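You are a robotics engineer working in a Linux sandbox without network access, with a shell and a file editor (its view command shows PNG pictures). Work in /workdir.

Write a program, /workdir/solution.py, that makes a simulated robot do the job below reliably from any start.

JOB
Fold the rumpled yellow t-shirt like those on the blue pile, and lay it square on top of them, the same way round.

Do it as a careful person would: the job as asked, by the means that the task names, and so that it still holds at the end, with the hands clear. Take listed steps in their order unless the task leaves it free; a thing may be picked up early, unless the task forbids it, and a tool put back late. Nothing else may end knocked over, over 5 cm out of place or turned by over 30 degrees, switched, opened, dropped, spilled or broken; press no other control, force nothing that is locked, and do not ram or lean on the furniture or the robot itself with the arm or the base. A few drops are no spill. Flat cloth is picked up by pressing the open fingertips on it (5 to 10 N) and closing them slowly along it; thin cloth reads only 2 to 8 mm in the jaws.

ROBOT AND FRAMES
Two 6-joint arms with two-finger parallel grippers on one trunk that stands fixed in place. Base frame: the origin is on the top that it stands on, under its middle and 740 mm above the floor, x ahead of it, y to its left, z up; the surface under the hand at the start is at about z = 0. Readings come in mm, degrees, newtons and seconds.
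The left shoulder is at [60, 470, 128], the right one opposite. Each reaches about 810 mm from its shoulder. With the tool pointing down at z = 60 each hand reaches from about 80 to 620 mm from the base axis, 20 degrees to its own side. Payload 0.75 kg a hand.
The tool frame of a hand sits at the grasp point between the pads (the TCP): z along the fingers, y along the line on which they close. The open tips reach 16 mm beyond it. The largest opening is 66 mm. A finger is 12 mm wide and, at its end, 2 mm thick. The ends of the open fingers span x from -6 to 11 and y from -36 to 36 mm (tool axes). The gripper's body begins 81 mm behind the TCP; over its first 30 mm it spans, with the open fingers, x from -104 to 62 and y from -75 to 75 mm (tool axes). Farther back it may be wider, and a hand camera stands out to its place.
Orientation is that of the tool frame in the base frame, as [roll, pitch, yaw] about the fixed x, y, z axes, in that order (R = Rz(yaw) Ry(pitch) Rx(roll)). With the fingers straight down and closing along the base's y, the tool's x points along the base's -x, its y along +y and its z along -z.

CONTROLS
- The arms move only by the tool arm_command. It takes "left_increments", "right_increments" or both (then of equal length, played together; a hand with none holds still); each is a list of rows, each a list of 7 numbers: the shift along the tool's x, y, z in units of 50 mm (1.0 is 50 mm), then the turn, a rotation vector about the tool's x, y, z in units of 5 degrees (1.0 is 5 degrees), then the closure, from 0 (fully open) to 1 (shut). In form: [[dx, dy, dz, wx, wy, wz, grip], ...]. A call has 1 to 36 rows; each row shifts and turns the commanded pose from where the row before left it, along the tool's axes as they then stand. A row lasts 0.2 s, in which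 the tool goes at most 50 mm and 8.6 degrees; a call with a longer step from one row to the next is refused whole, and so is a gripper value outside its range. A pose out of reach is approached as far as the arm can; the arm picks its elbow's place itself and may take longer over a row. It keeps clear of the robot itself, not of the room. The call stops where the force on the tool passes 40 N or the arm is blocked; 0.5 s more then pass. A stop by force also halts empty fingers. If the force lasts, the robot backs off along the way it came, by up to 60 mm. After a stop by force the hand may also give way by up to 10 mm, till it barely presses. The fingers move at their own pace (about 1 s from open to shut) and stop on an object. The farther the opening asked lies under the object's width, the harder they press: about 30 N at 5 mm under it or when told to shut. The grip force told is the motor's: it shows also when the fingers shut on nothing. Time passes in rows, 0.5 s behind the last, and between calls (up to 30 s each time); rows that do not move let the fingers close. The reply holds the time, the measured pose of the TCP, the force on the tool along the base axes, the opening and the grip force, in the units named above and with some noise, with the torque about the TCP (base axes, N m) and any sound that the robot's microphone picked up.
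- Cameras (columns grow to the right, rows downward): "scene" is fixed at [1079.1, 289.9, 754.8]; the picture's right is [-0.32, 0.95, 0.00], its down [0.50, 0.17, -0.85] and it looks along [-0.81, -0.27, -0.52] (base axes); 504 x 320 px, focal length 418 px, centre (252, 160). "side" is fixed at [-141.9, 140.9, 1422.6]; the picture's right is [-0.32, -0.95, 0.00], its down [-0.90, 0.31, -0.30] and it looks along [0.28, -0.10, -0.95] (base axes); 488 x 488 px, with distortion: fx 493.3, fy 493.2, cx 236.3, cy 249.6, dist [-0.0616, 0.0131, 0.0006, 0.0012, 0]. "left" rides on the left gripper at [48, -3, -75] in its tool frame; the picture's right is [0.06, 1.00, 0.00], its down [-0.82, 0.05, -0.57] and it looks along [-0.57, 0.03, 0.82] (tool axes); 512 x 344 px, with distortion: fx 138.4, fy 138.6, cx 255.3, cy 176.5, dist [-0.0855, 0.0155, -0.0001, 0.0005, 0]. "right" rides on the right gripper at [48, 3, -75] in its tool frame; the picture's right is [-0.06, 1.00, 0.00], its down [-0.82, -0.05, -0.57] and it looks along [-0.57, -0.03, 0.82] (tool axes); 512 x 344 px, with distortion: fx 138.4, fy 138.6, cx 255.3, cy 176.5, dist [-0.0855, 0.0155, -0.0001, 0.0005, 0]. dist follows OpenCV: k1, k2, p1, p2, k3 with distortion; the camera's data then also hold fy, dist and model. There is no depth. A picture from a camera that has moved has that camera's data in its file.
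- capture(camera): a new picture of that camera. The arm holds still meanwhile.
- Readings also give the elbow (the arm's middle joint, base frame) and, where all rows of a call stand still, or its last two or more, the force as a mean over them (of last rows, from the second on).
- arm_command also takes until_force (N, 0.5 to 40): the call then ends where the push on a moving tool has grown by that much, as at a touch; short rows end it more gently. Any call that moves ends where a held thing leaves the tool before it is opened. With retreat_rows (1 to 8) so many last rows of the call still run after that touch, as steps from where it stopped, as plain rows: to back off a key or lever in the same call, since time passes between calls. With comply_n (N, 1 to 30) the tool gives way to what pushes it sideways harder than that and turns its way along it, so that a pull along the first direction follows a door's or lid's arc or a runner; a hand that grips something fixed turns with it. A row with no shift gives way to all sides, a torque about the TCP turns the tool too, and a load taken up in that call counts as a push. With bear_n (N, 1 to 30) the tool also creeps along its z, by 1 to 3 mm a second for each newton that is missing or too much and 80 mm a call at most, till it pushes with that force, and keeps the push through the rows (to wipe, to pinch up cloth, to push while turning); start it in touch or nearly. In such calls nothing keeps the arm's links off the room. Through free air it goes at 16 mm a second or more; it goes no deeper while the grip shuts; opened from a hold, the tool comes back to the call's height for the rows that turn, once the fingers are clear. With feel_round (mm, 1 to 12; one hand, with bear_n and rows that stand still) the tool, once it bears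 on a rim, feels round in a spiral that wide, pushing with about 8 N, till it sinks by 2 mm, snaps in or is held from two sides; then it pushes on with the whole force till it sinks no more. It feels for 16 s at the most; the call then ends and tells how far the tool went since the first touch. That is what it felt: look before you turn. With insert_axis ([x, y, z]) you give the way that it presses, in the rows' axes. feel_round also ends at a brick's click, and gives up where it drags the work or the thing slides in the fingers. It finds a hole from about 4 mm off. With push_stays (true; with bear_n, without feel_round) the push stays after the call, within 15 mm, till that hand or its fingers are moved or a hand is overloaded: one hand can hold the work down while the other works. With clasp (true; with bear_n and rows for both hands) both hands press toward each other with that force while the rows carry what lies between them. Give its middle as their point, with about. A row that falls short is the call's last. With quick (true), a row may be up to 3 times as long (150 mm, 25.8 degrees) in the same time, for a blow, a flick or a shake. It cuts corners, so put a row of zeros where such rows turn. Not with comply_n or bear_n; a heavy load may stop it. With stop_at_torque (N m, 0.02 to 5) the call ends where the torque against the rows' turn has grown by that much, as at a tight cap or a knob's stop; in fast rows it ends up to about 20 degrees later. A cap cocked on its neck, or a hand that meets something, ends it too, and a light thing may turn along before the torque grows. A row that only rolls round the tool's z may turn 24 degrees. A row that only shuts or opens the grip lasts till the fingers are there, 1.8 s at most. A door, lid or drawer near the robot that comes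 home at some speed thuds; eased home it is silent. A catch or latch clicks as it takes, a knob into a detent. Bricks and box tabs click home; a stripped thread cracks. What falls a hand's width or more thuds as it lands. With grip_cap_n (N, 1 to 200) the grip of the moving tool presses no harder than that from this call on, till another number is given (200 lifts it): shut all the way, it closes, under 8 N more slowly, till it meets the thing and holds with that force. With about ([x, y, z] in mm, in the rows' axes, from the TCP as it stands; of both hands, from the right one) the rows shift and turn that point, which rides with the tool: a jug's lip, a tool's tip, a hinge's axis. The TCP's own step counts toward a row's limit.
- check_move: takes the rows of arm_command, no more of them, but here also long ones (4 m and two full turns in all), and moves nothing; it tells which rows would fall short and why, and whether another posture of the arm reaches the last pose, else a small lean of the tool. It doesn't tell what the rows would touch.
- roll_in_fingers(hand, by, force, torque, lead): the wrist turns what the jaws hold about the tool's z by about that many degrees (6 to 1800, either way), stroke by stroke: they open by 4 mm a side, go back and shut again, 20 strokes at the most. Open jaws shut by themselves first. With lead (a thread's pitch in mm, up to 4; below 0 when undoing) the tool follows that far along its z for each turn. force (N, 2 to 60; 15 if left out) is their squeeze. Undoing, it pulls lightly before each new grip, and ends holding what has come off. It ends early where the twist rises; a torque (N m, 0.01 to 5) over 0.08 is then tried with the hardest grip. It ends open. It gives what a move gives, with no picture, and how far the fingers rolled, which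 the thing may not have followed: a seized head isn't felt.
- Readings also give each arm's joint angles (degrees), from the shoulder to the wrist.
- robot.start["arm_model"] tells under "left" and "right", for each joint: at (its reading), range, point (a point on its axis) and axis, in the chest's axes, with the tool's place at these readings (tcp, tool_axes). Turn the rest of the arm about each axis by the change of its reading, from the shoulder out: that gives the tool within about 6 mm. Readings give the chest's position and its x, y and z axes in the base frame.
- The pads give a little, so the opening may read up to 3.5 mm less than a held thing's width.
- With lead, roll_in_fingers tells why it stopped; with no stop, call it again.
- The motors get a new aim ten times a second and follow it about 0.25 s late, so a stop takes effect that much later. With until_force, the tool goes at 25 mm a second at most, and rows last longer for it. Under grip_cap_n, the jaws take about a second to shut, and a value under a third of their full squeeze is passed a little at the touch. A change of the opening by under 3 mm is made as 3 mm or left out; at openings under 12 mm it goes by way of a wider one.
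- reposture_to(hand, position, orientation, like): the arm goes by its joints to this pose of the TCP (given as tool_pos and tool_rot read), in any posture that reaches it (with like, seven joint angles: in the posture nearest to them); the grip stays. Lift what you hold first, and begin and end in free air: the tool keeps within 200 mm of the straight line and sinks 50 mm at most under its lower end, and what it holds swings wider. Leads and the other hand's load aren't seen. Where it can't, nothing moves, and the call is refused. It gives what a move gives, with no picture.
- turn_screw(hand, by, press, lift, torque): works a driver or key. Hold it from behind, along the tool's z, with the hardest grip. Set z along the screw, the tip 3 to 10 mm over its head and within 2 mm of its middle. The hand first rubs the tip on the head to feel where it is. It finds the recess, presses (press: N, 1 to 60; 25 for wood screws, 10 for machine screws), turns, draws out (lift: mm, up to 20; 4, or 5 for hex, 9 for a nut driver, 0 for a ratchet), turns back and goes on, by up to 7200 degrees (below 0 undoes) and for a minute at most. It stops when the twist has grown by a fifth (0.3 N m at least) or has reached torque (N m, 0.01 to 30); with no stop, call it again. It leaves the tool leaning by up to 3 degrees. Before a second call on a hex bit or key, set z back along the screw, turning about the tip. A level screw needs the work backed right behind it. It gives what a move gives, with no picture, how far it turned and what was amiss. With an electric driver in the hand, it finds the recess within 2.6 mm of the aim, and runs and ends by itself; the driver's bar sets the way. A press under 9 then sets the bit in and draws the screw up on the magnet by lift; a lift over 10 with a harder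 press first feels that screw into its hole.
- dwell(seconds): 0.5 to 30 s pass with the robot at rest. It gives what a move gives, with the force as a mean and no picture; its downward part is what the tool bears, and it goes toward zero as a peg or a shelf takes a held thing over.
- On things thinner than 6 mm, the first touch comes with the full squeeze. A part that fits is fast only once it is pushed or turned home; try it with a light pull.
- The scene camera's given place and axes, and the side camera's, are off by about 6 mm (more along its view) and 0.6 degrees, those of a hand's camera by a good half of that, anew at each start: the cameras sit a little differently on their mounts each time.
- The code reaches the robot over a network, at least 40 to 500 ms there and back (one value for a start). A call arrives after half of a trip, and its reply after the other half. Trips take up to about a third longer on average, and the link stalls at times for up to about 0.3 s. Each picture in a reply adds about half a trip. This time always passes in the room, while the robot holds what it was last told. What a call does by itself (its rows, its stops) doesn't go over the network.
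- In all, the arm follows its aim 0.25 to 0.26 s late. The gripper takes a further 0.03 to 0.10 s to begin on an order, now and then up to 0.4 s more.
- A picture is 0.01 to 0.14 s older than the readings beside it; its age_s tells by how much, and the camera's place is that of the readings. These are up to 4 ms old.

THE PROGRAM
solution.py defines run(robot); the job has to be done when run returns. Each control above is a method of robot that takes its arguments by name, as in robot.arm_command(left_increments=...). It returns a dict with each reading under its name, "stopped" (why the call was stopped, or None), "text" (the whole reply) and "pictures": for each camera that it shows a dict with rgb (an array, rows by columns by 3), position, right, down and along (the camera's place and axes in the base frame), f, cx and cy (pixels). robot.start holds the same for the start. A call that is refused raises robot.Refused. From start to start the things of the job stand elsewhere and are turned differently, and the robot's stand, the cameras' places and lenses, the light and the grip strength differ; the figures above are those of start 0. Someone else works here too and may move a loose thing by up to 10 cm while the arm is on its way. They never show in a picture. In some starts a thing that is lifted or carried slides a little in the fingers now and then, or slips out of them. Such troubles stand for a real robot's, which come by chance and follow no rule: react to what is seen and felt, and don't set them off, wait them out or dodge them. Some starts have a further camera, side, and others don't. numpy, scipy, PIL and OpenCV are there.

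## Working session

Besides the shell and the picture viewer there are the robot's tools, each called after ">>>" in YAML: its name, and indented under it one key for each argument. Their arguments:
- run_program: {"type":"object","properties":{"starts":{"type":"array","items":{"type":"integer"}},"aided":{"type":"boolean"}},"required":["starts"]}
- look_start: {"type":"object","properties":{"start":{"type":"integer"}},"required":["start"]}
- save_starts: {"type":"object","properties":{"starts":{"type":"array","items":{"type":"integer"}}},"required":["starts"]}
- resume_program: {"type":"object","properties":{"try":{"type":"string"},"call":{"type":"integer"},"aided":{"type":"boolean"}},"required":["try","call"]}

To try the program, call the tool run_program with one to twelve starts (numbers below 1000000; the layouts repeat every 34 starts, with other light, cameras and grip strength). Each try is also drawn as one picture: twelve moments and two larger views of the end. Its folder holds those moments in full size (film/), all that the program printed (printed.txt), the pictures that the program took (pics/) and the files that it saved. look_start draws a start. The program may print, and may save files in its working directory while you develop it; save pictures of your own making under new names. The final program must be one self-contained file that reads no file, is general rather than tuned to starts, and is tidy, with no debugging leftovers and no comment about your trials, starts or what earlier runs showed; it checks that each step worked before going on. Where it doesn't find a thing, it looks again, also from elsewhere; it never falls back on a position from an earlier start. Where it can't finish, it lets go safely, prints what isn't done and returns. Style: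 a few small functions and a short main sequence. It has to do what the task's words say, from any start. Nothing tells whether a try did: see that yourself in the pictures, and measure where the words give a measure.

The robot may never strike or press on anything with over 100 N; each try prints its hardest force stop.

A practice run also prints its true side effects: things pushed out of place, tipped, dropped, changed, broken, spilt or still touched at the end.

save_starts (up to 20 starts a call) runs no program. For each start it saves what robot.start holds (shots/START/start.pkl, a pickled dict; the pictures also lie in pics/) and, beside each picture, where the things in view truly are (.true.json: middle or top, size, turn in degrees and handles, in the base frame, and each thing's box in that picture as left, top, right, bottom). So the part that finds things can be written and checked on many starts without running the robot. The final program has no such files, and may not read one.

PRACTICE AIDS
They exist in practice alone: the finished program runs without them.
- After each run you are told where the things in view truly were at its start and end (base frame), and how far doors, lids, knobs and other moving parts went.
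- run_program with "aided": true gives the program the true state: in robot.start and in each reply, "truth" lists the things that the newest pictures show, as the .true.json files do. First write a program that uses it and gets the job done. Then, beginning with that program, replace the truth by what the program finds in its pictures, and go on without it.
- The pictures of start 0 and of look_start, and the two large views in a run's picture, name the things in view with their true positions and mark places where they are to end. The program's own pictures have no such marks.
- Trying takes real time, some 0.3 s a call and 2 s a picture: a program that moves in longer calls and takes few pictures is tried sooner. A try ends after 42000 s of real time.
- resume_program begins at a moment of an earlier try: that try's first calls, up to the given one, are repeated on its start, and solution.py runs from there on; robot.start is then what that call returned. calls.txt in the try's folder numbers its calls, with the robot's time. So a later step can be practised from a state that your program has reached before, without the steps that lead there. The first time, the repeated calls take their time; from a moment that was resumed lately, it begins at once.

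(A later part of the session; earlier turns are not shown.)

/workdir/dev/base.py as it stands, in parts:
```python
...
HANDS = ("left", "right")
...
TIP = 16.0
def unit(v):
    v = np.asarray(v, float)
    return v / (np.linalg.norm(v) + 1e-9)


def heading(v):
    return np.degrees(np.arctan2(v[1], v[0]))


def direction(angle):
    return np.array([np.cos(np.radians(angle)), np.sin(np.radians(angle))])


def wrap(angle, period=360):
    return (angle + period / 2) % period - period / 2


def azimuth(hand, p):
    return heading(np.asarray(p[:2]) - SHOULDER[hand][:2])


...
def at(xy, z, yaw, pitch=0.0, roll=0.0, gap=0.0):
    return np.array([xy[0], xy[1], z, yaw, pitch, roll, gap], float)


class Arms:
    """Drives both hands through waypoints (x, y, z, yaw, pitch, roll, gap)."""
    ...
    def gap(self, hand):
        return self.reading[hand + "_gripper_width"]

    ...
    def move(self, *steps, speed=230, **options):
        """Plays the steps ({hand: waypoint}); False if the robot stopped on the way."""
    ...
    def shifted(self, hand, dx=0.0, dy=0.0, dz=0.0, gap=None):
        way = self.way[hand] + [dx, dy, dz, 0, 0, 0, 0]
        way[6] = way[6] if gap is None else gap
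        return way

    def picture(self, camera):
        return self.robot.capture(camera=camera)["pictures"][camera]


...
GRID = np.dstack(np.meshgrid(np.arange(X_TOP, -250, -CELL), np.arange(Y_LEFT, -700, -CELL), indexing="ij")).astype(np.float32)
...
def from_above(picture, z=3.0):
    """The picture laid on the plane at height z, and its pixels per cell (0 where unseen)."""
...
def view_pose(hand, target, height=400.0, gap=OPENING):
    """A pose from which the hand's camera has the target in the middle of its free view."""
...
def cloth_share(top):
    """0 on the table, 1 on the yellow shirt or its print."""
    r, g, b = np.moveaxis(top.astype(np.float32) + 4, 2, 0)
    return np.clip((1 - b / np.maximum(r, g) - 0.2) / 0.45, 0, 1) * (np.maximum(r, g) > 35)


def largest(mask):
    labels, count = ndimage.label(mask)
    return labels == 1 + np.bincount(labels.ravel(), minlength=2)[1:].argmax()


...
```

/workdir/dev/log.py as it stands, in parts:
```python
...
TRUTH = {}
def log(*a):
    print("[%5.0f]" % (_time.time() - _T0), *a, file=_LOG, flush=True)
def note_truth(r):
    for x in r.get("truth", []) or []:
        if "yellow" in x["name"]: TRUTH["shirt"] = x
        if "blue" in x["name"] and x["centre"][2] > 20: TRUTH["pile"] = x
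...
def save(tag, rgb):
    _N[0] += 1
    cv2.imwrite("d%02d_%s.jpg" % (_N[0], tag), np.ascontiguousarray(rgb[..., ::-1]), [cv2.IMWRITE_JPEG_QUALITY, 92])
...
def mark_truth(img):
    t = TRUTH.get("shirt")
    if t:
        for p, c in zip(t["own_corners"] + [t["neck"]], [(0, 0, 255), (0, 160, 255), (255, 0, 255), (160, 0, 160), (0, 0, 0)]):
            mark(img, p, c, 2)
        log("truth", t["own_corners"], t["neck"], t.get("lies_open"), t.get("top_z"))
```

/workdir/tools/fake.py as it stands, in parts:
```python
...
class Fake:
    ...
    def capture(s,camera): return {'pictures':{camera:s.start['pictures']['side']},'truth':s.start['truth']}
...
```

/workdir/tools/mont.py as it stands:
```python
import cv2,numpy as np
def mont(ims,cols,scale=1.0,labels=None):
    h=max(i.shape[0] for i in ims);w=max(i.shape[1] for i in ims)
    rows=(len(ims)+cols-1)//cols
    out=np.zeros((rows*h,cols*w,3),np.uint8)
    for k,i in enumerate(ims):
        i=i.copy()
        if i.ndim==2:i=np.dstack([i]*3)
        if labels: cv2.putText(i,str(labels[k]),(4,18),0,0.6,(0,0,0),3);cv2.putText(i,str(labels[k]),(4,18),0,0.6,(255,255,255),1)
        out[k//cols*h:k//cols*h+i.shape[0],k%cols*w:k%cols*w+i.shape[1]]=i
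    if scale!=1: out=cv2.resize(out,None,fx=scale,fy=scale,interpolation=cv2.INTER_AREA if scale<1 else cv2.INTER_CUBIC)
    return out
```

```bash
cd /workdir
cat > dev/exp4.py <<'E'

def claim():
    for k in range(99):
        try: _os.close(_os.open("/tmp/claim/%d" % k, _os.O_CREAT | _os.O_EXCL)); return k
        except FileExistsError: pass

def look(arms, h, tag, z=3.):
    r = arms.robot.capture(camera=h); note_truth(r)
    top, w = from_above(r["pictures"][h], z)
    m = cloth_share(top) > 0.5
    m = ndimage.binary_opening(m & (w > 0) & (np.hypot(GRID[..., 0] - 300, GRID[..., 1] - 100) < 480), iterations=2)
    m = ndimage.binary_fill_holes(largest(ndimage.binary_closing(m, iterations=3)))
    img = top.copy(); mark_truth(img); save(tag, img)
    return m

def scene(arms, tag):
    save(tag, arms.picture("scene")["rgb"])

def pinch(arms, goals, gap=40, press=6):
    """goals: hand -> (point, yaw, shift while closing)"""
    W = {h: (lambda z, g, k=0, p=p, yaw=azimuth(h, p) + wrap(yaw - azimuth(h, p), 180), s=s: at(p + k * np.asarray(s), z, yaw, gap=g)) for h, (p, yaw, s) in goals.items()}
    arms.move({h: W[h](110, gap) for h in W}, {h: W[h](40, gap) for h in W}, {**{h: W[h](17, gap) for h in W}, "speed": 70})
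    arms.move({**{h: W[h](17, gap) for h in W}, "rows": 2}, {**{h: W[h](17, 0, 1) for h in W}, "rows": 6}, bear_n=press)
    log("pinched", {h: arms.gap(h) for h in goals})

def release(arms, hands, gap=40):
    arms.move({h: arms.shifted(h, gap=gap) for h in hands}, {h: arms.shifted(h, dz=40, gap=gap) for h in hands}, {h: arms.shifted(h, dz=130, gap=gap) for h in hands})

def run(robot):
    try: main(robot)
    except Exception: log(_tb.format_exc()); print("crash")

def main(robot):
    var = claim(); log("variant", var, _time.strftime("%T")); print("variant", var)
    arms = Arms(robot); note_truth(robot.start)
    pile, cdir = np.array([441., 344]), direction(136)
    o = np.array([297., 207.]); a = unit([250 - 297, -200 - 207]); n = np.array([-a[1], a[0]])
    def B(u, v): return o + a * u + n * v
    d = heading(a)
    wh, ws = ((80, 95), (80, 95), (74, 97))[var % 3]
    for s in (-1, 1):
        l0, l1 = B(0, s * (wh + 4)), B(405, s * (ws + 4)); e = unit(l1 - l0)
        P = {"left": B(30, s * 135), "right": B(312, s * 215)}
        line = unit(P["right"] - P["left"])
        pinch(arms, {"left": (P["left"], d, a * 14), "right": (P["right"], d, -a * 14)})
        P = {h: arms.way[h][:2].copy() for h in HANDS}
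        F = {h: l0 + e * ((P[h] - l0) @ e) for h in HANDS}
        steps = []
        for ang in (-60, -30, 0, 30, 60, 90):
            k = 1 - 0.10 * abs(np.sin(np.radians(2 * ang)))
            steps.append({h: at(F[h] + (F[h] - P[h]) * k * np.sin(np.radians(ang)), TIP + max(14, np.linalg.norm(F[h] - P[h]) * k * 0.92 * np.cos(np.radians(ang))), arms.way[h][3]) for h in HANDS})
        arms.move(*steps, speed=200); scene(arms, "side"); release(arms, HANDS)
    arms.move({"right": at((230, -400), 300, 40, gap=40), "left": view_pose("left", B(200, 0), 380)}); look(arms, "left", "strip"); scene(arms, "strip")
    h = "left"
    across = var % 3 != 2
    p = B(22 if across else 32, 0)
    pinch(arms, {h: (p, d + 90 * across, (0, 0))}, 66 if across else 44)
    yaw = arms.way[h][3]
    arms.move({h: at(B(60, 0), 100, yaw)}, {h: at(B(130, 0), 170, yaw)}, {h: at(B(200, 0), 195, yaw)}, speed=200); scene(arms, "hem")
    arms.move({h: at(B(280, 0), 150, yaw)}, {h: at(B(345, 0), 80, yaw)}, {h: at(B(360, 0), 45, yaw)}, speed=200); scene(arms, "hem")
    release(arms, [h], 60)
    arms.move({h: view_pose(h, B(280, 0), 220)}); m = look(arms, h, "packet", 15.); scene(arms, "packet")
    pts = GRID[m] - o; u, v = pts @ a, pts @ n
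    u0 = np.percentile(u, 1); near = u < u0 + 60; v0 = (np.percentile(v[near], 2) + np.percentile(v[near], 98)) / 2
    log("packet u", u0, u.max(), "v", v.min(), v.max(), v0)
    yaw = d + 90
    tilt = (12, 55, 35)[var % 3]; t = np.radians(tilt)
    def tip_at(uu, z, gap, tilt=tilt):
        t = np.radians(tilt); half = gap / 2 + 2
        return at(B(uu - 16 * np.sin(t) + half * np.cos(t), v0), z + 16 * np.cos(t) + half * np.sin(t), yaw, roll=-tilt, gap=gap)
    arms.move({h: tip_at(u0 - 14, 70, 66)}, {h: tip_at(u0 - 14, -2, 66), "speed": 80})
    if tilt < 20:
        w = arms.way[h].copy(); w2 = w.copy(); w2[6] = 0
        arms.move({h: w, "rows": 2}, {h: w2, "rows": 7}, bear_n=10)
    else:
        arms.move({h: tip_at(u0 + 30, -3, 66), "speed": 50}); scene(arms, "scoop")
        arms.move({h: tip_at(u0 + 55, -2, 0), "rows": 6}, {"rows": 2})
    log("spine", arms.gap(h)); scene(arms, "spine")
    p = arms.way[h][:2].copy(); turn = wrap(heading(cdir) - heading(-a))
    arms.move({h: at(p + a * 50, 140, yaw, roll=-tilt / 2)}, {h: at(p + a * 130, 280, yaw)}, speed=170); scene(arms, "hang")
    arms.move({h: at(pile + cdir * 115, 290, yaw + turn)}, {"rows": 2}); scene(arms, "hang"); arms.picture("side"); log(TRUTH)
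    arms.move({h: at(pile + cdir * 110, 245, yaw + turn)}, {h: at(pile + cdir * 10, 170, yaw + turn)}, {h: at(pile - cdir * 92, 78, yaw + turn)}, speed=130)
    scene(arms, "laid")
    arms.move({h: arms.shifted(h, gap=50)}, {h: arms.shifted(h, *(-cdir * 25), 30, gap=50)}, {h: arms.shifted(h, *(-cdir * 25), 130, gap=50)})
    arms.move({h: view_pose(h, pile, 300)}); look(arms, h, "end", 55.)
    arms.move({h: at((200, 300), 350, -60, gap=40)}); scene(arms, "end")
    log(TRUTH["shirt"], _time.strftime("%T"))
E
cat dev/base.py dev/log.py dev/exp4.py > solution.py; mkdir -p /tmp/claim; for i in 0 1 2; do python tools/fake.py 17 300; done; rm -rf /tmp/claim/*
```

```text
variant 0
], 'corners': [[176.0, 184.0, 7.0], [117.0, 8.0, 38.0], [189.0, -59.0, 13.0], [302.0, 110.0, 11.0]], 'top_z': 73.0, 'own_corners': [[222.0, -2.0, 2.0], [278.0, 71.0, 2.0], [284.0, 111.0, 1.0], [158.0, -23.0, 1.0]], 'lies_open': 0.2, 'neck': [162.0, 154.0, 2.0], 'box': [121, 209, 218, 285]} 22:23:45

variant 1
], 'corners': [[176.0, 184.0, 7.0], [117.0, 8.0, 38.0], [189.0, -59.0, 13.0], [302.0, 110.0, 11.0]], 'top_z': 73.0, 'own_corners': [[222.0, -2.0, 2.0], [278.0, 71.0, 2.0], [284.0, 111.0, 1.0], [158.0, -23.0, 1.0]], 'lies_open': 0.2, 'neck': [162.0, 154.0, 2.0], 'box': [121, 209, 218, 285]} 22:23:45

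variant 2
], 'corners': [[176.0, 184.0, 7.0], [117.0, 8.0, 38.0], [189.0, -59.0, 13.0], [302.0, 110.0, 11.0]], 'top_z': 73.0, 'own_corners': [[222.0, -2.0, 2.0], [278.0, 71.0, 2.0], [284.0, 111.0, 1.0], [158.0, -23.0, 1.0]], 'lies_open': 0.2, 'neck': [162.0, 154.0, 2.0], 'box': [121, 209, 218, 285]} 22:23:46
```

>>> resume_program:
  try: "008_start119"
  call: 51
  aided: true

```text
start 119: the program ran to its end; ended at 216 s after 38 calls; force stops 0; side effects: none; picture: runs/009_start119/film.png
truly, at the start (base frame, mm): yellow t-shirt middle [202.0, 60.0, 28.0], its own corners (two of the hem, then the upper outer ends) [[222.0, -2.0, 2.0], [278.0, 71.0, 2.0], [284.0, 111.0, 1.0], [158.0, -23.0, 1.0]], the middle of its top edge [162.0, 154.0, 2.0], 20% lying open; folded blue t-shirt middle [441.0, 344.0, 31.0], turned 46.0 degrees; folded blue t-shirt middle [448.0, 349.0, 10.0], turned 44.0 degrees; sale sign middle [262.0, 587.0, 71.0], turned 45.0 degrees
truly, at the end (base frame, mm): yellow t-shirt middle [477.0, 313.0, 57.0], its own corners (two of the hem, then the upper outer ends) [[324.0, 324.0, 25.0], [419.0, 422.0, 55.0], [490.0, 311.0, 54.0], [526.0, 340.0, 55.0]], the middle of its top edge [410.0, 393.0, 87.0], 28% lying open; folded blue t-shirt middle [441.0, 344.0, 31.0], turned 46.0 degrees; folded blue t-shirt middle [448.0, 349.0, 10.0], turned 44.0 degrees; sale sign middle [262.0, 587.0, 71.0], turned 45.0 degrees
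variant 0
```

>>> resume_program:
  try: "008_start119"
  call: 51
  aided: true

```text
start 119: the program ran to its end; ended at 216 s after 40 calls; force stops 0; side effects: none; picture: runs/010_start119/film.png
truly, at the start (base frame, mm): yellow t-shirt middle [202.0, 60.0, 28.0], its own corners (two of the hem, then the upper outer ends) [[222.0, -2.0, 2.0], [278.0, 71.0, 2.0], [284.0, 111.0, 1.0], [158.0, -23.0, 1.0]], the middle of its top edge [162.0, 154.0, 2.0], 20% lying open; folded blue t-shirt middle [441.0, 344.0, 31.0], turned 46.0 degrees; folded blue t-shirt middle [448.0, 349.0, 10.0], turned 44.0 degrees; sale sign middle [262.0, 587.0, 71.0], turned 45.0 degrees
truly, at the end (base frame, mm): yellow t-shirt middle [461.0, 332.0, 60.0], its own corners (two of the hem, then the upper outer ends) [[302.0, 338.0, 50.0], [418.0, 454.0, 48.0], [471.0, 315.0, 47.0], [518.0, 351.0, 60.0]], the middle of its top edge [399.0, 429.0, 56.0], 27% lying open; folded blue t-shirt middle [441.0, 344.0, 31.0], turned 46.0 degrees; sale sign middle [262.0, 587.0, 71.0], turned 45.0 degrees; folded blue t-shirt middle [448.0, 349.0, 10.0], turned 44.0 degrees
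variant 1
```

```bash
cd /workdir; for r in 009 010; do grep -v "truth" runs/${r}_start119/log.txt | cut -c1-150 | grep -v "^\[ *[0-9]*\] {"; done; python - <<'E'
import cv2,numpy as np,glob,sys
sys.path.insert(0,'tools')
from mont import mont
for r in ('009','010'):
    fs=sorted(glob.glob(f'runs/{r}_start119/d*.jpg'))
    S=[]
    for f in fs:
        im=cv2.imread(f)
        if im.shape[:2]==(525,700): im=im[90:410,50:554]
        S.append(im)
    cv2.imwrite(f'view/{r}.png',mont(S,4,0.95,[f.split('/')[-1] for f in fs]))
E
```

```text
[ 1406] variant 0 22:47:57
[ 1414] t=133.4 | l [161, 190, 19] e[2, -2, 2] w40.3 F[1, 0, 5] | r [51, -80, 19] e[3, -2, 2] w40.3 F[0, 0, 7]  
[ 1450] t=136.1 | l [162, 181, 19] e[4, 3, 2] w0.0 F[0, 6, 9] | r [39, -74, 19] e[-10, -10, 2] w0.0 F[-4, -14, 10]  
[ 1450] pinched {'left': 0.0, 'right': 0.0}
[ 1477] t=139.4 | l [251, 167, 28] e[-4, 3, -2] w0.0 F[-4, 4, 1] | r [285, -104, 34] e[-1, -3, 4] w0.0 F[0, 0, 2]  
[ 1518] t=142.8 | l [254, 165, 148] e[-2, 2, -12] w40.0 F[-1, 0, -3] | r [286, -104, 146] e[0, -4, -14] w40.0 F[0, 0, -3]  
[ 1525] t=145.5 | l [428, 159, 19] e[0, -3, 2] w40.0 F[0, -1, 3] | r [478, -131, 20] e[3, -3, 3] w40.0 F[2, 1, 5]  
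[ 1578] t=148.5 | l [429, 151, 18] e[3, 3, 1] w2.9 F[-5, 6, 8] | r [480, -120, 19] e[3, -6, 2] w3.2 F[-7, -6, 8]  
[ 1578] pinched {'left': 2.9, 'right': 3.2}
[ 1629] t=151.8 | l [332, 157, 22] e[4, 2, -8] w2.7 F[5, -4, -1] | r [238, -97, 30] e[1, -2, 0] w3.4 F[2, 0, 3]  
[ 1757] t=159.8 | l [327, 158, 146] e[-1, 3, -14] w39.6 F[1, 0, -2] | r [238, -100, 143] e[1, -5, -17] w40.3 F[1, 0, -2]  
[ 1764] t=162.3 | l [200, 163, 369] e[1, -6, -11] w65.5 F[1, 1, -3] | r [226, -398, 292] e[-4, 2, -8] w40.3 F[0, 0, -3]  
[ 1771] t=167.2 | l [298, 183, 18] e[3, -2, 1] w65.5 F[1, -1, 6]  
[ 1817] t=171.5 | l [296, 181, 18] e[2, -4, 1] w4.3 F[-1, -1, 8]  
[ 1817] pinched {'left': 4.3}
[ 1852] t=174.0 | l [276, 7, 187] e[2, -2, -8] w4.3 F[-4, 8, -4]  
[ 1896] t=177.1 | l [263, -147, 31] e[7, 4, -14] w4.3 F[-4, 13, 0]  
[ 1954] t=181.0 | l [260, -152, 142] e[4, -1, -33] w59.9 F[0, 0, -3]  
[ 1964] t=184.2 | l [237, -4, 228] e[-3, 2, 8] w65.9 F[2, -8, 2]  
[ 1965] packet u 194.55062643788148 374.47940706639406 v -105.61751530103766 104.45082154262816 2.96310925252957
[ 1970] t=189.2 | l [274, -11, 42] e[-1, -7, 21] w65.9 F[0, -1, 2]  
[ 2061] t=194.2 | l [276, -24, 21] e[1, -20, 0] w9.4 F[-1, 1, 10]  
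[ 2061] spine 9.4
[ 2150] t=197.5 | l [258, -138, 252] e[-3, -6, -28] w8.8 F[4, -12, 2]  
[ 2241] t=202.3 | l [356, 418, 254] e[-2, -6, -36] w8.3 F[6, -2, 2]  
[ 2324] t=206.7 | l [503, 286, 79] e[-4, 6, 1] w8.3 F[-6, 3, 0]  
[ 2389] t=210.1 | l [525, 268, 209] e[0, 5, 1] w50.0 F[-8, 5, -4]  
[ 2398] t=212.9 | l [466, 338, 295] e[0, 2, -5] w64.1 F[7, -3, 3]  
[ 2401] t=215.7 | l [198, 303, 352] e[-2, 3, 2] w39.8 F[2, -3, 4]  
[    0] variant 1 23:05:37
[    9] t=133.4 | l [161, 190, 19] e[2, -2, 2] w40.3 F[1, 0, 5] | r [51, -80, 19] e[3, -2, 2] w40.3 F[0, 0, 7]  
[   42] t=136.0 | l [162, 182, 19] e[4, 3, 2] w0.0 F[1, 6, 8] | r [39, -75, 19] e[-10, -10, 2] w0.0 F[-5, -13, 10]  
[   42] pinched {'left': 0.0, 'right': 0.0}
[   69] t=139.3 | l [251, 167, 28] e[-4, 3, -2] w0.0 F[-4, 4, 1] | r [285, -104, 33] e[-1, -3, 3] w0.0 F[0, 0, 2]  
[  100] t=142.7 | l [253, 166, 149] e[-2, 2, -11] w40.0 F[-1, 1, -3] | r [286, -104, 146] e[-1, -4, -14] w40.0 F[0, 0, -3]  
[  106] t=145.3 | l [429, 159, 19] e[1, -3, 2] w40.1 F[1, -1, 4] | r [477, -130, 20] e[2, -2, 3] w40.0 F[2, 1, 5]  
[  141] t=147.9 | l [430, 152, 18] e[4, 4, 1] w3.1 F[-5, 6, 8] | r [479, -120, 19] e[3, -7, 2] w3.2 F[-7, -6, 8]  
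[  141] pinched {'left': 3.1, 'right': 3.2}
[  192] t=151.2 | l [332, 157, 22] e[5, 1, -8] w3.1 F[5, -4, 0] | r [238, -97, 30] e[1, -2, 0] w3.4 F[1, 1, 3]  
[  292] t=158.8 | l [326, 158, 145] e[-2, 3, -15] w40.0 F[1, 0, -3] | r [238, -100, 143] e[0, -5, -17] w40.3 F[1, -1, -3]  
[  294] t=161.4 | l [201, 163, 368] e[1, -6, -12] w65.5 F[0, -1, -3] | r [226, -398, 292] e[-4, 2, -8] w40.3 F[0, 1, -4]  
[  300] t=166.1 | l [298, 182, 18] e[3, -3, 1] w65.5 F[0, 0, 6]  
[  332] t=170.4 | l [298, 180, 18] e[3, -5, 1] w4.1 F[1, -2, 8]  
[  332] pinched {'left': 4.1}
[  352] t=173.0 | l [277, 6, 188] e[3, -2, -7] w4.1 F[-4, 9, -4]  
[  387] t=176.1 | l [264, -147, 33] e[8, 4, -12] w4.1 F[-3, 9, 0]  
[  433] t=179.6 | l [260, -153, 144] e[4, -2, -31] w59.9 F[2, -5, 0]  
[  438] t=182.3 | l [236, -5, 228] e[-4, 1, 8] w66.1 F[2, -7, 2]  
[  440] packet u 199.9470976347289 378.68243353497394 v -100.26732132941919 109.49347699215542 8.771389175148663
[  443] t=187.7 | l [282, 9, 58] e[-1, -5, 22] w66.1 F[0, 0, 3]  
[  456] t=189.6 | l [277, -30, 51] e[-2, 0, 17] w66.1 F[-3, 5, 2]  
[  504] t=192.7 | l [278, -37, 28] e[0, -2, 19] w5.9 F[-2, 5, 4]  
[  504] spine 5.9
[  577] t=196.3 | l [261, -164, 276] e[-2, 0, -4] w4.7 F[0, 0, -3]  
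[  661] t=201.2 | l [357, 431, 289] e[-1, 7, -1] w4.1 F[5, -1, 3]  
[  748] t=205.9 | l [500, 282, 84] e[-7, 2, 6] w4.1 F[-7, 3, -1]  
[  826] t=209.9 | l [520, 265, 214] e[-5, 2, 6] w49.9 F[-10, 4, -4]  
[  830] t=212.6 | l [465, 342, 299] e[-1, 6, -1] w66.1 F[8, -3, 5]  
[  832] t=215.3 | l [198, 306, 357] e[-2, 6, 7] w40.3 F[2, -2, 4]  
```

View /workdir/view/009.png

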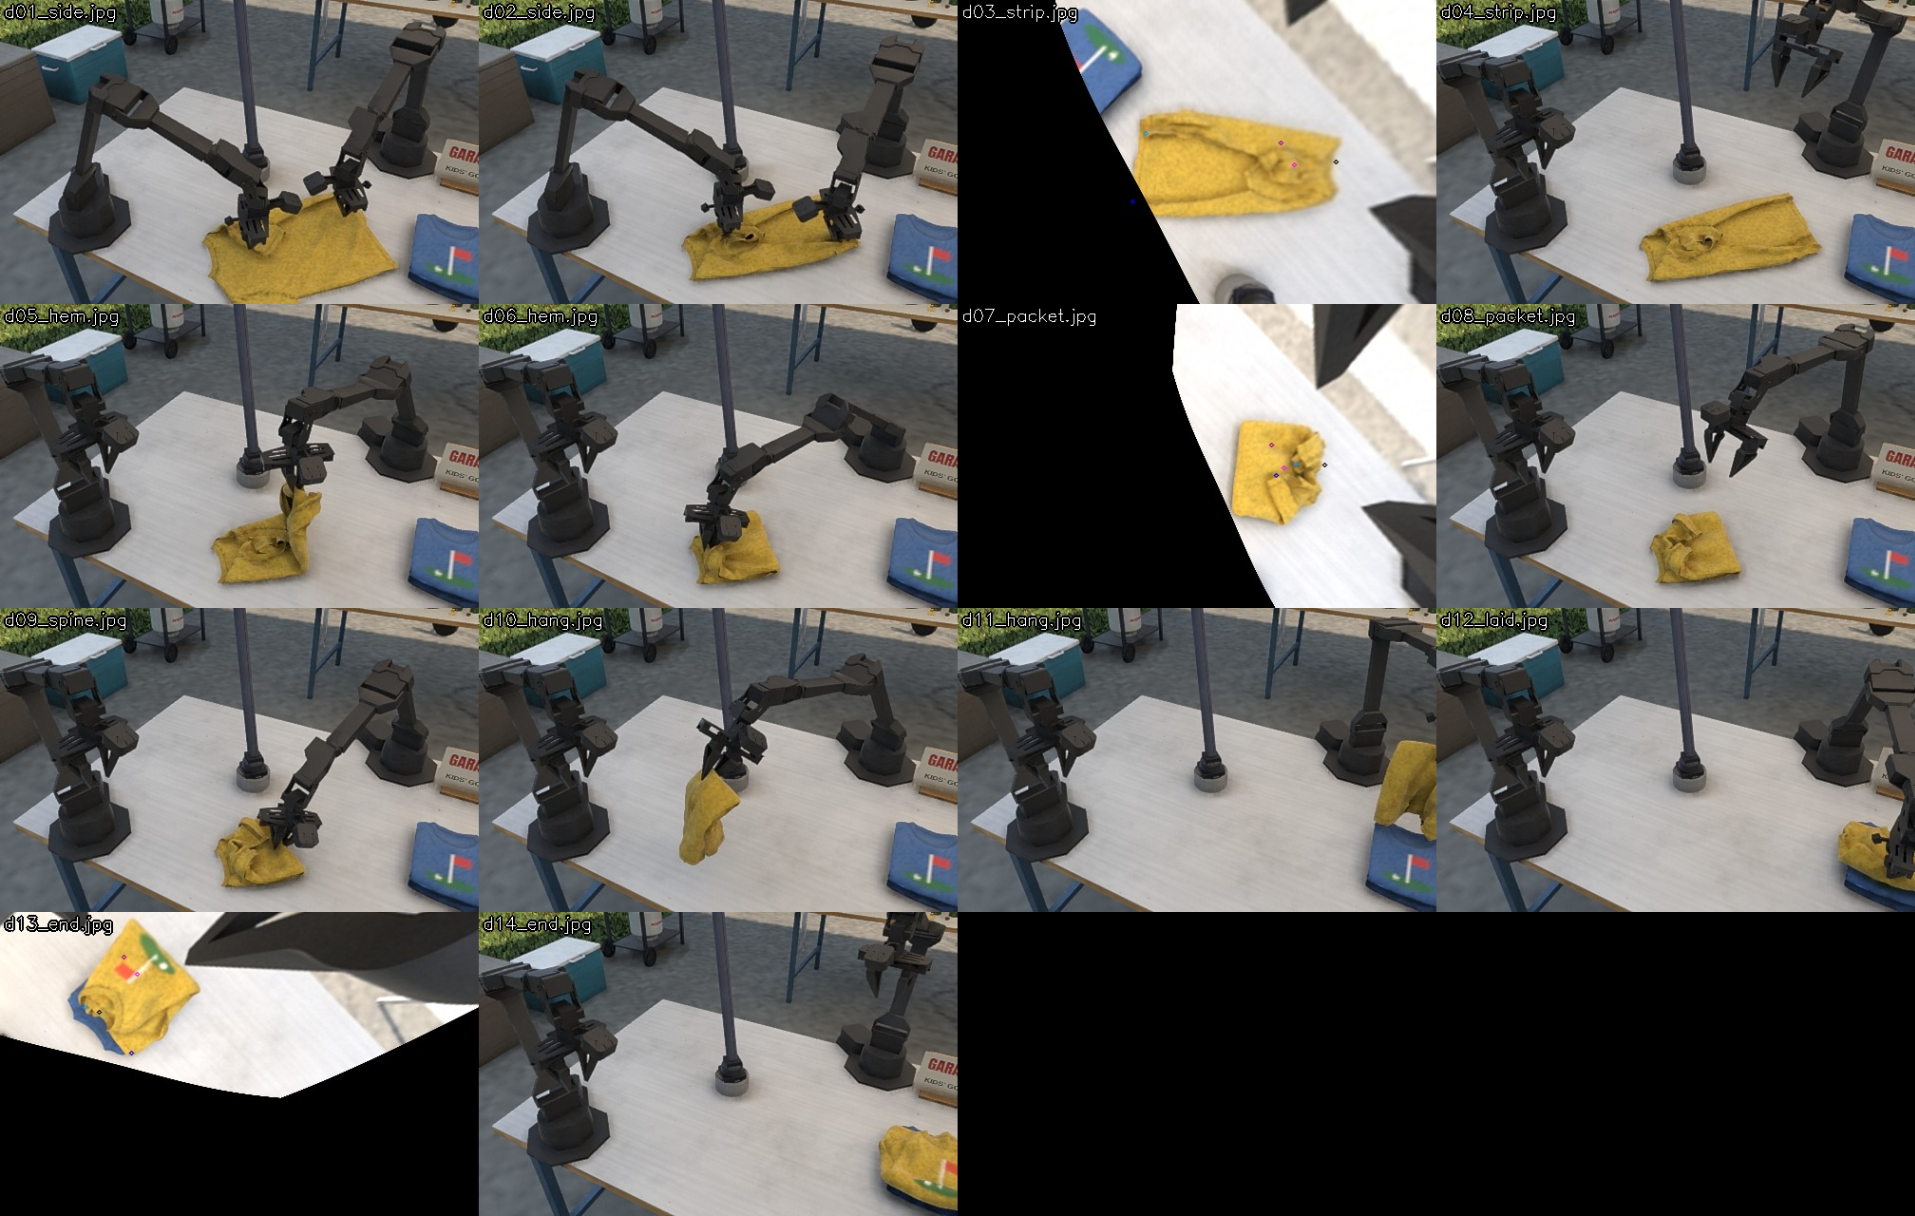

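View /workdir/view/010.png

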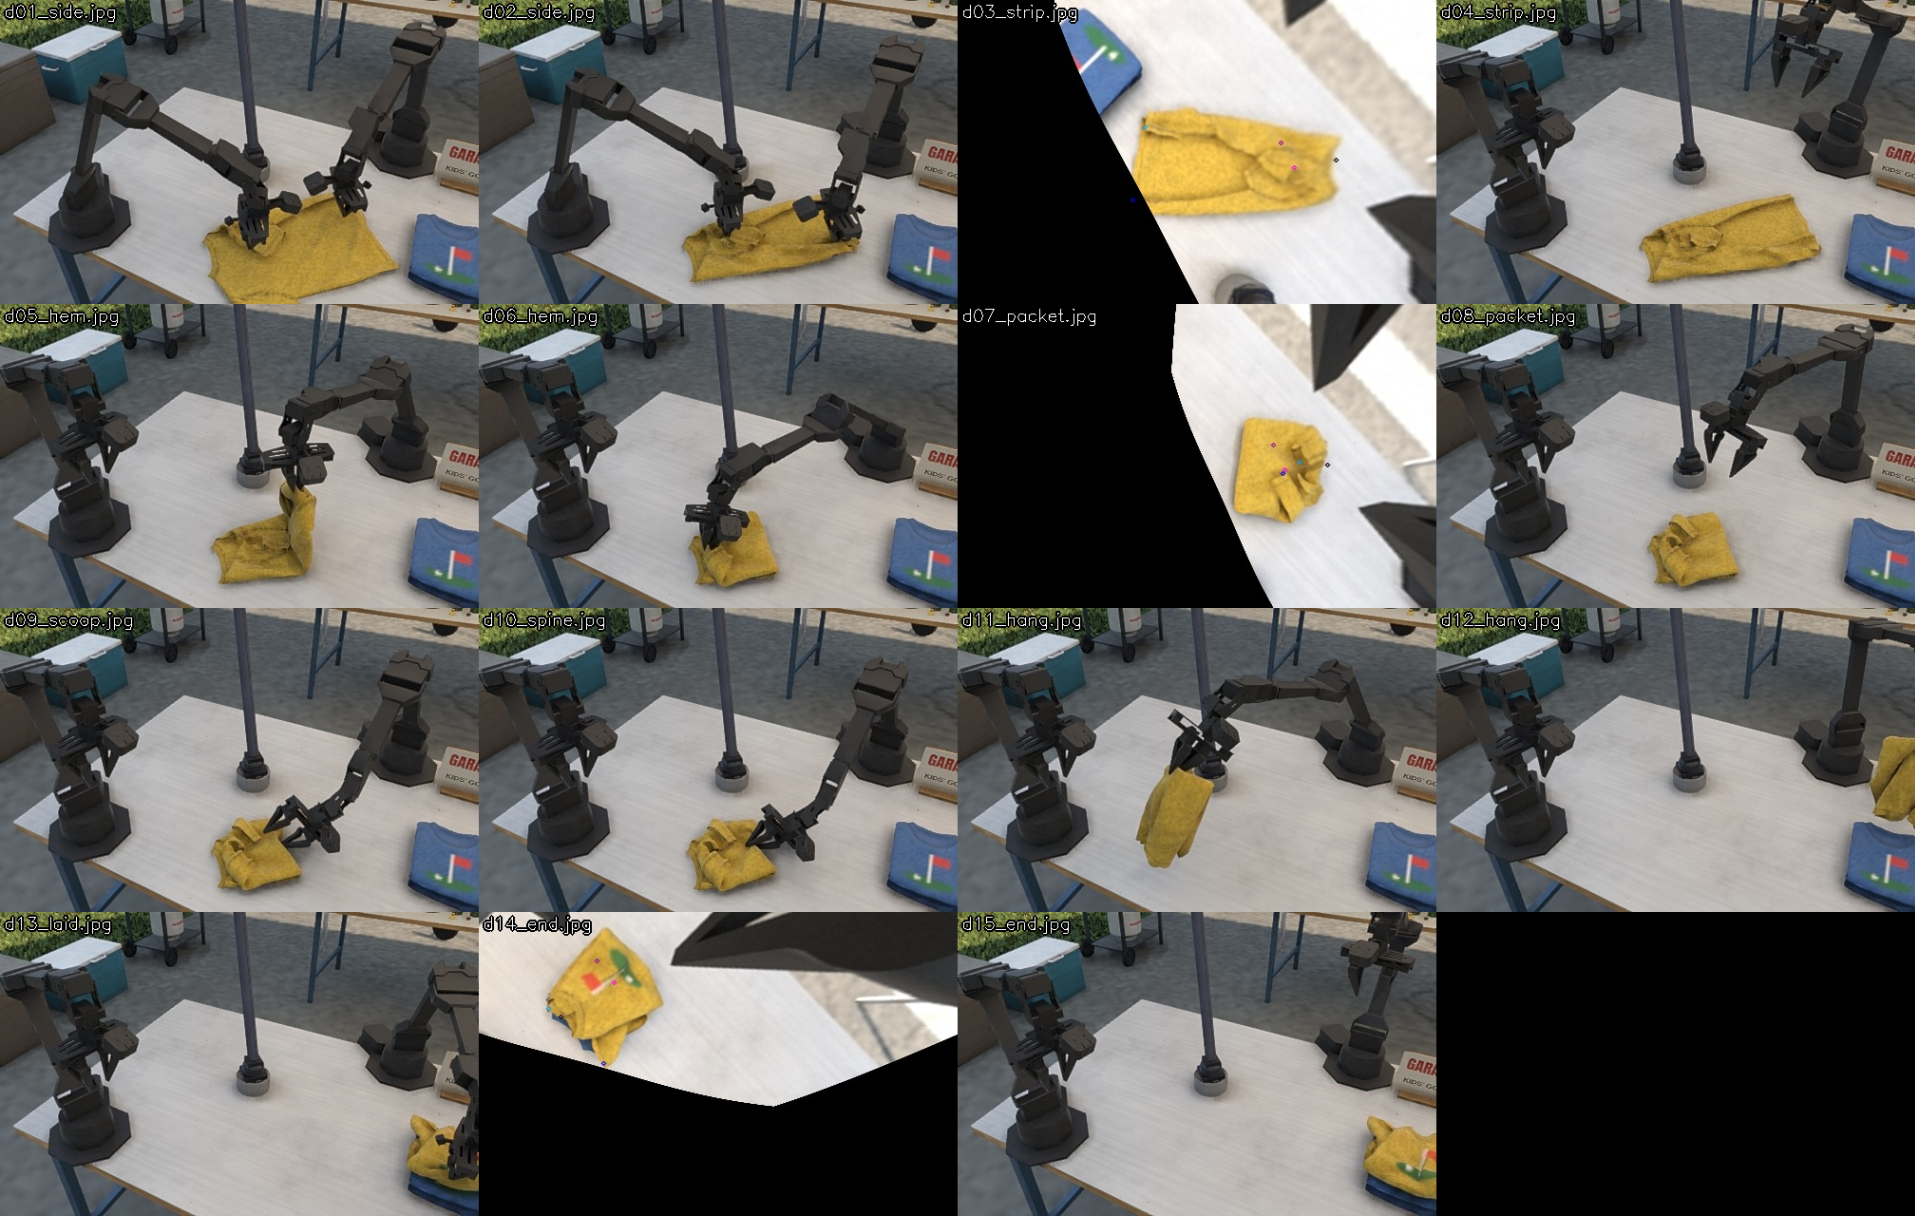

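```bash
cd /workdir
grep truth runs/009_start119/log.txt; python - <<'E'
import cv2,numpy as np,glob,sys
S=[]
for r in ('009','010'):
    row=[]
    for f,(x,y) in (('d01_side',(200,170)),('d02_side',(200,170)),('d04_strip',(200,170))):
        im=cv2.imread(f'runs/{r}_start119/{f}.jpg')[y:y+150,x:x+220]
        row.append(cv2.resize(im,None,fx=2.9,fy=2.9,interpolation=cv2.INTER_CUBIC))
    S.append(np.hstack(row))
cv2.imwrite('view/a.png',np.vstack(S))
E
```

```text
[ 1765] truth [[196.0, 232.0, 18.0], [340.0, 205.0, 21.0], [274.0, -109.0, 22.0], [320.0, -81.0, 10.0]] [280.0, -197.0, 2.0] 0.56 43.0
[ 1965] truth [[260.0, -70.0, 41.0], [283.0, -111.0, 45.0], [277.0, -86.0, 22.0], [324.0, -59.0, 8.0]] [282.0, -173.0, 2.0] 0.25 54.0
[ 2399] truth [[324.0, 324.0, 25.0], [419.0, 422.0, 55.0], [490.0, 311.0, 54.0], [526.0, 340.0, 55.0]] [410.0, 393.0, 87.0] 0.28 89.0
```

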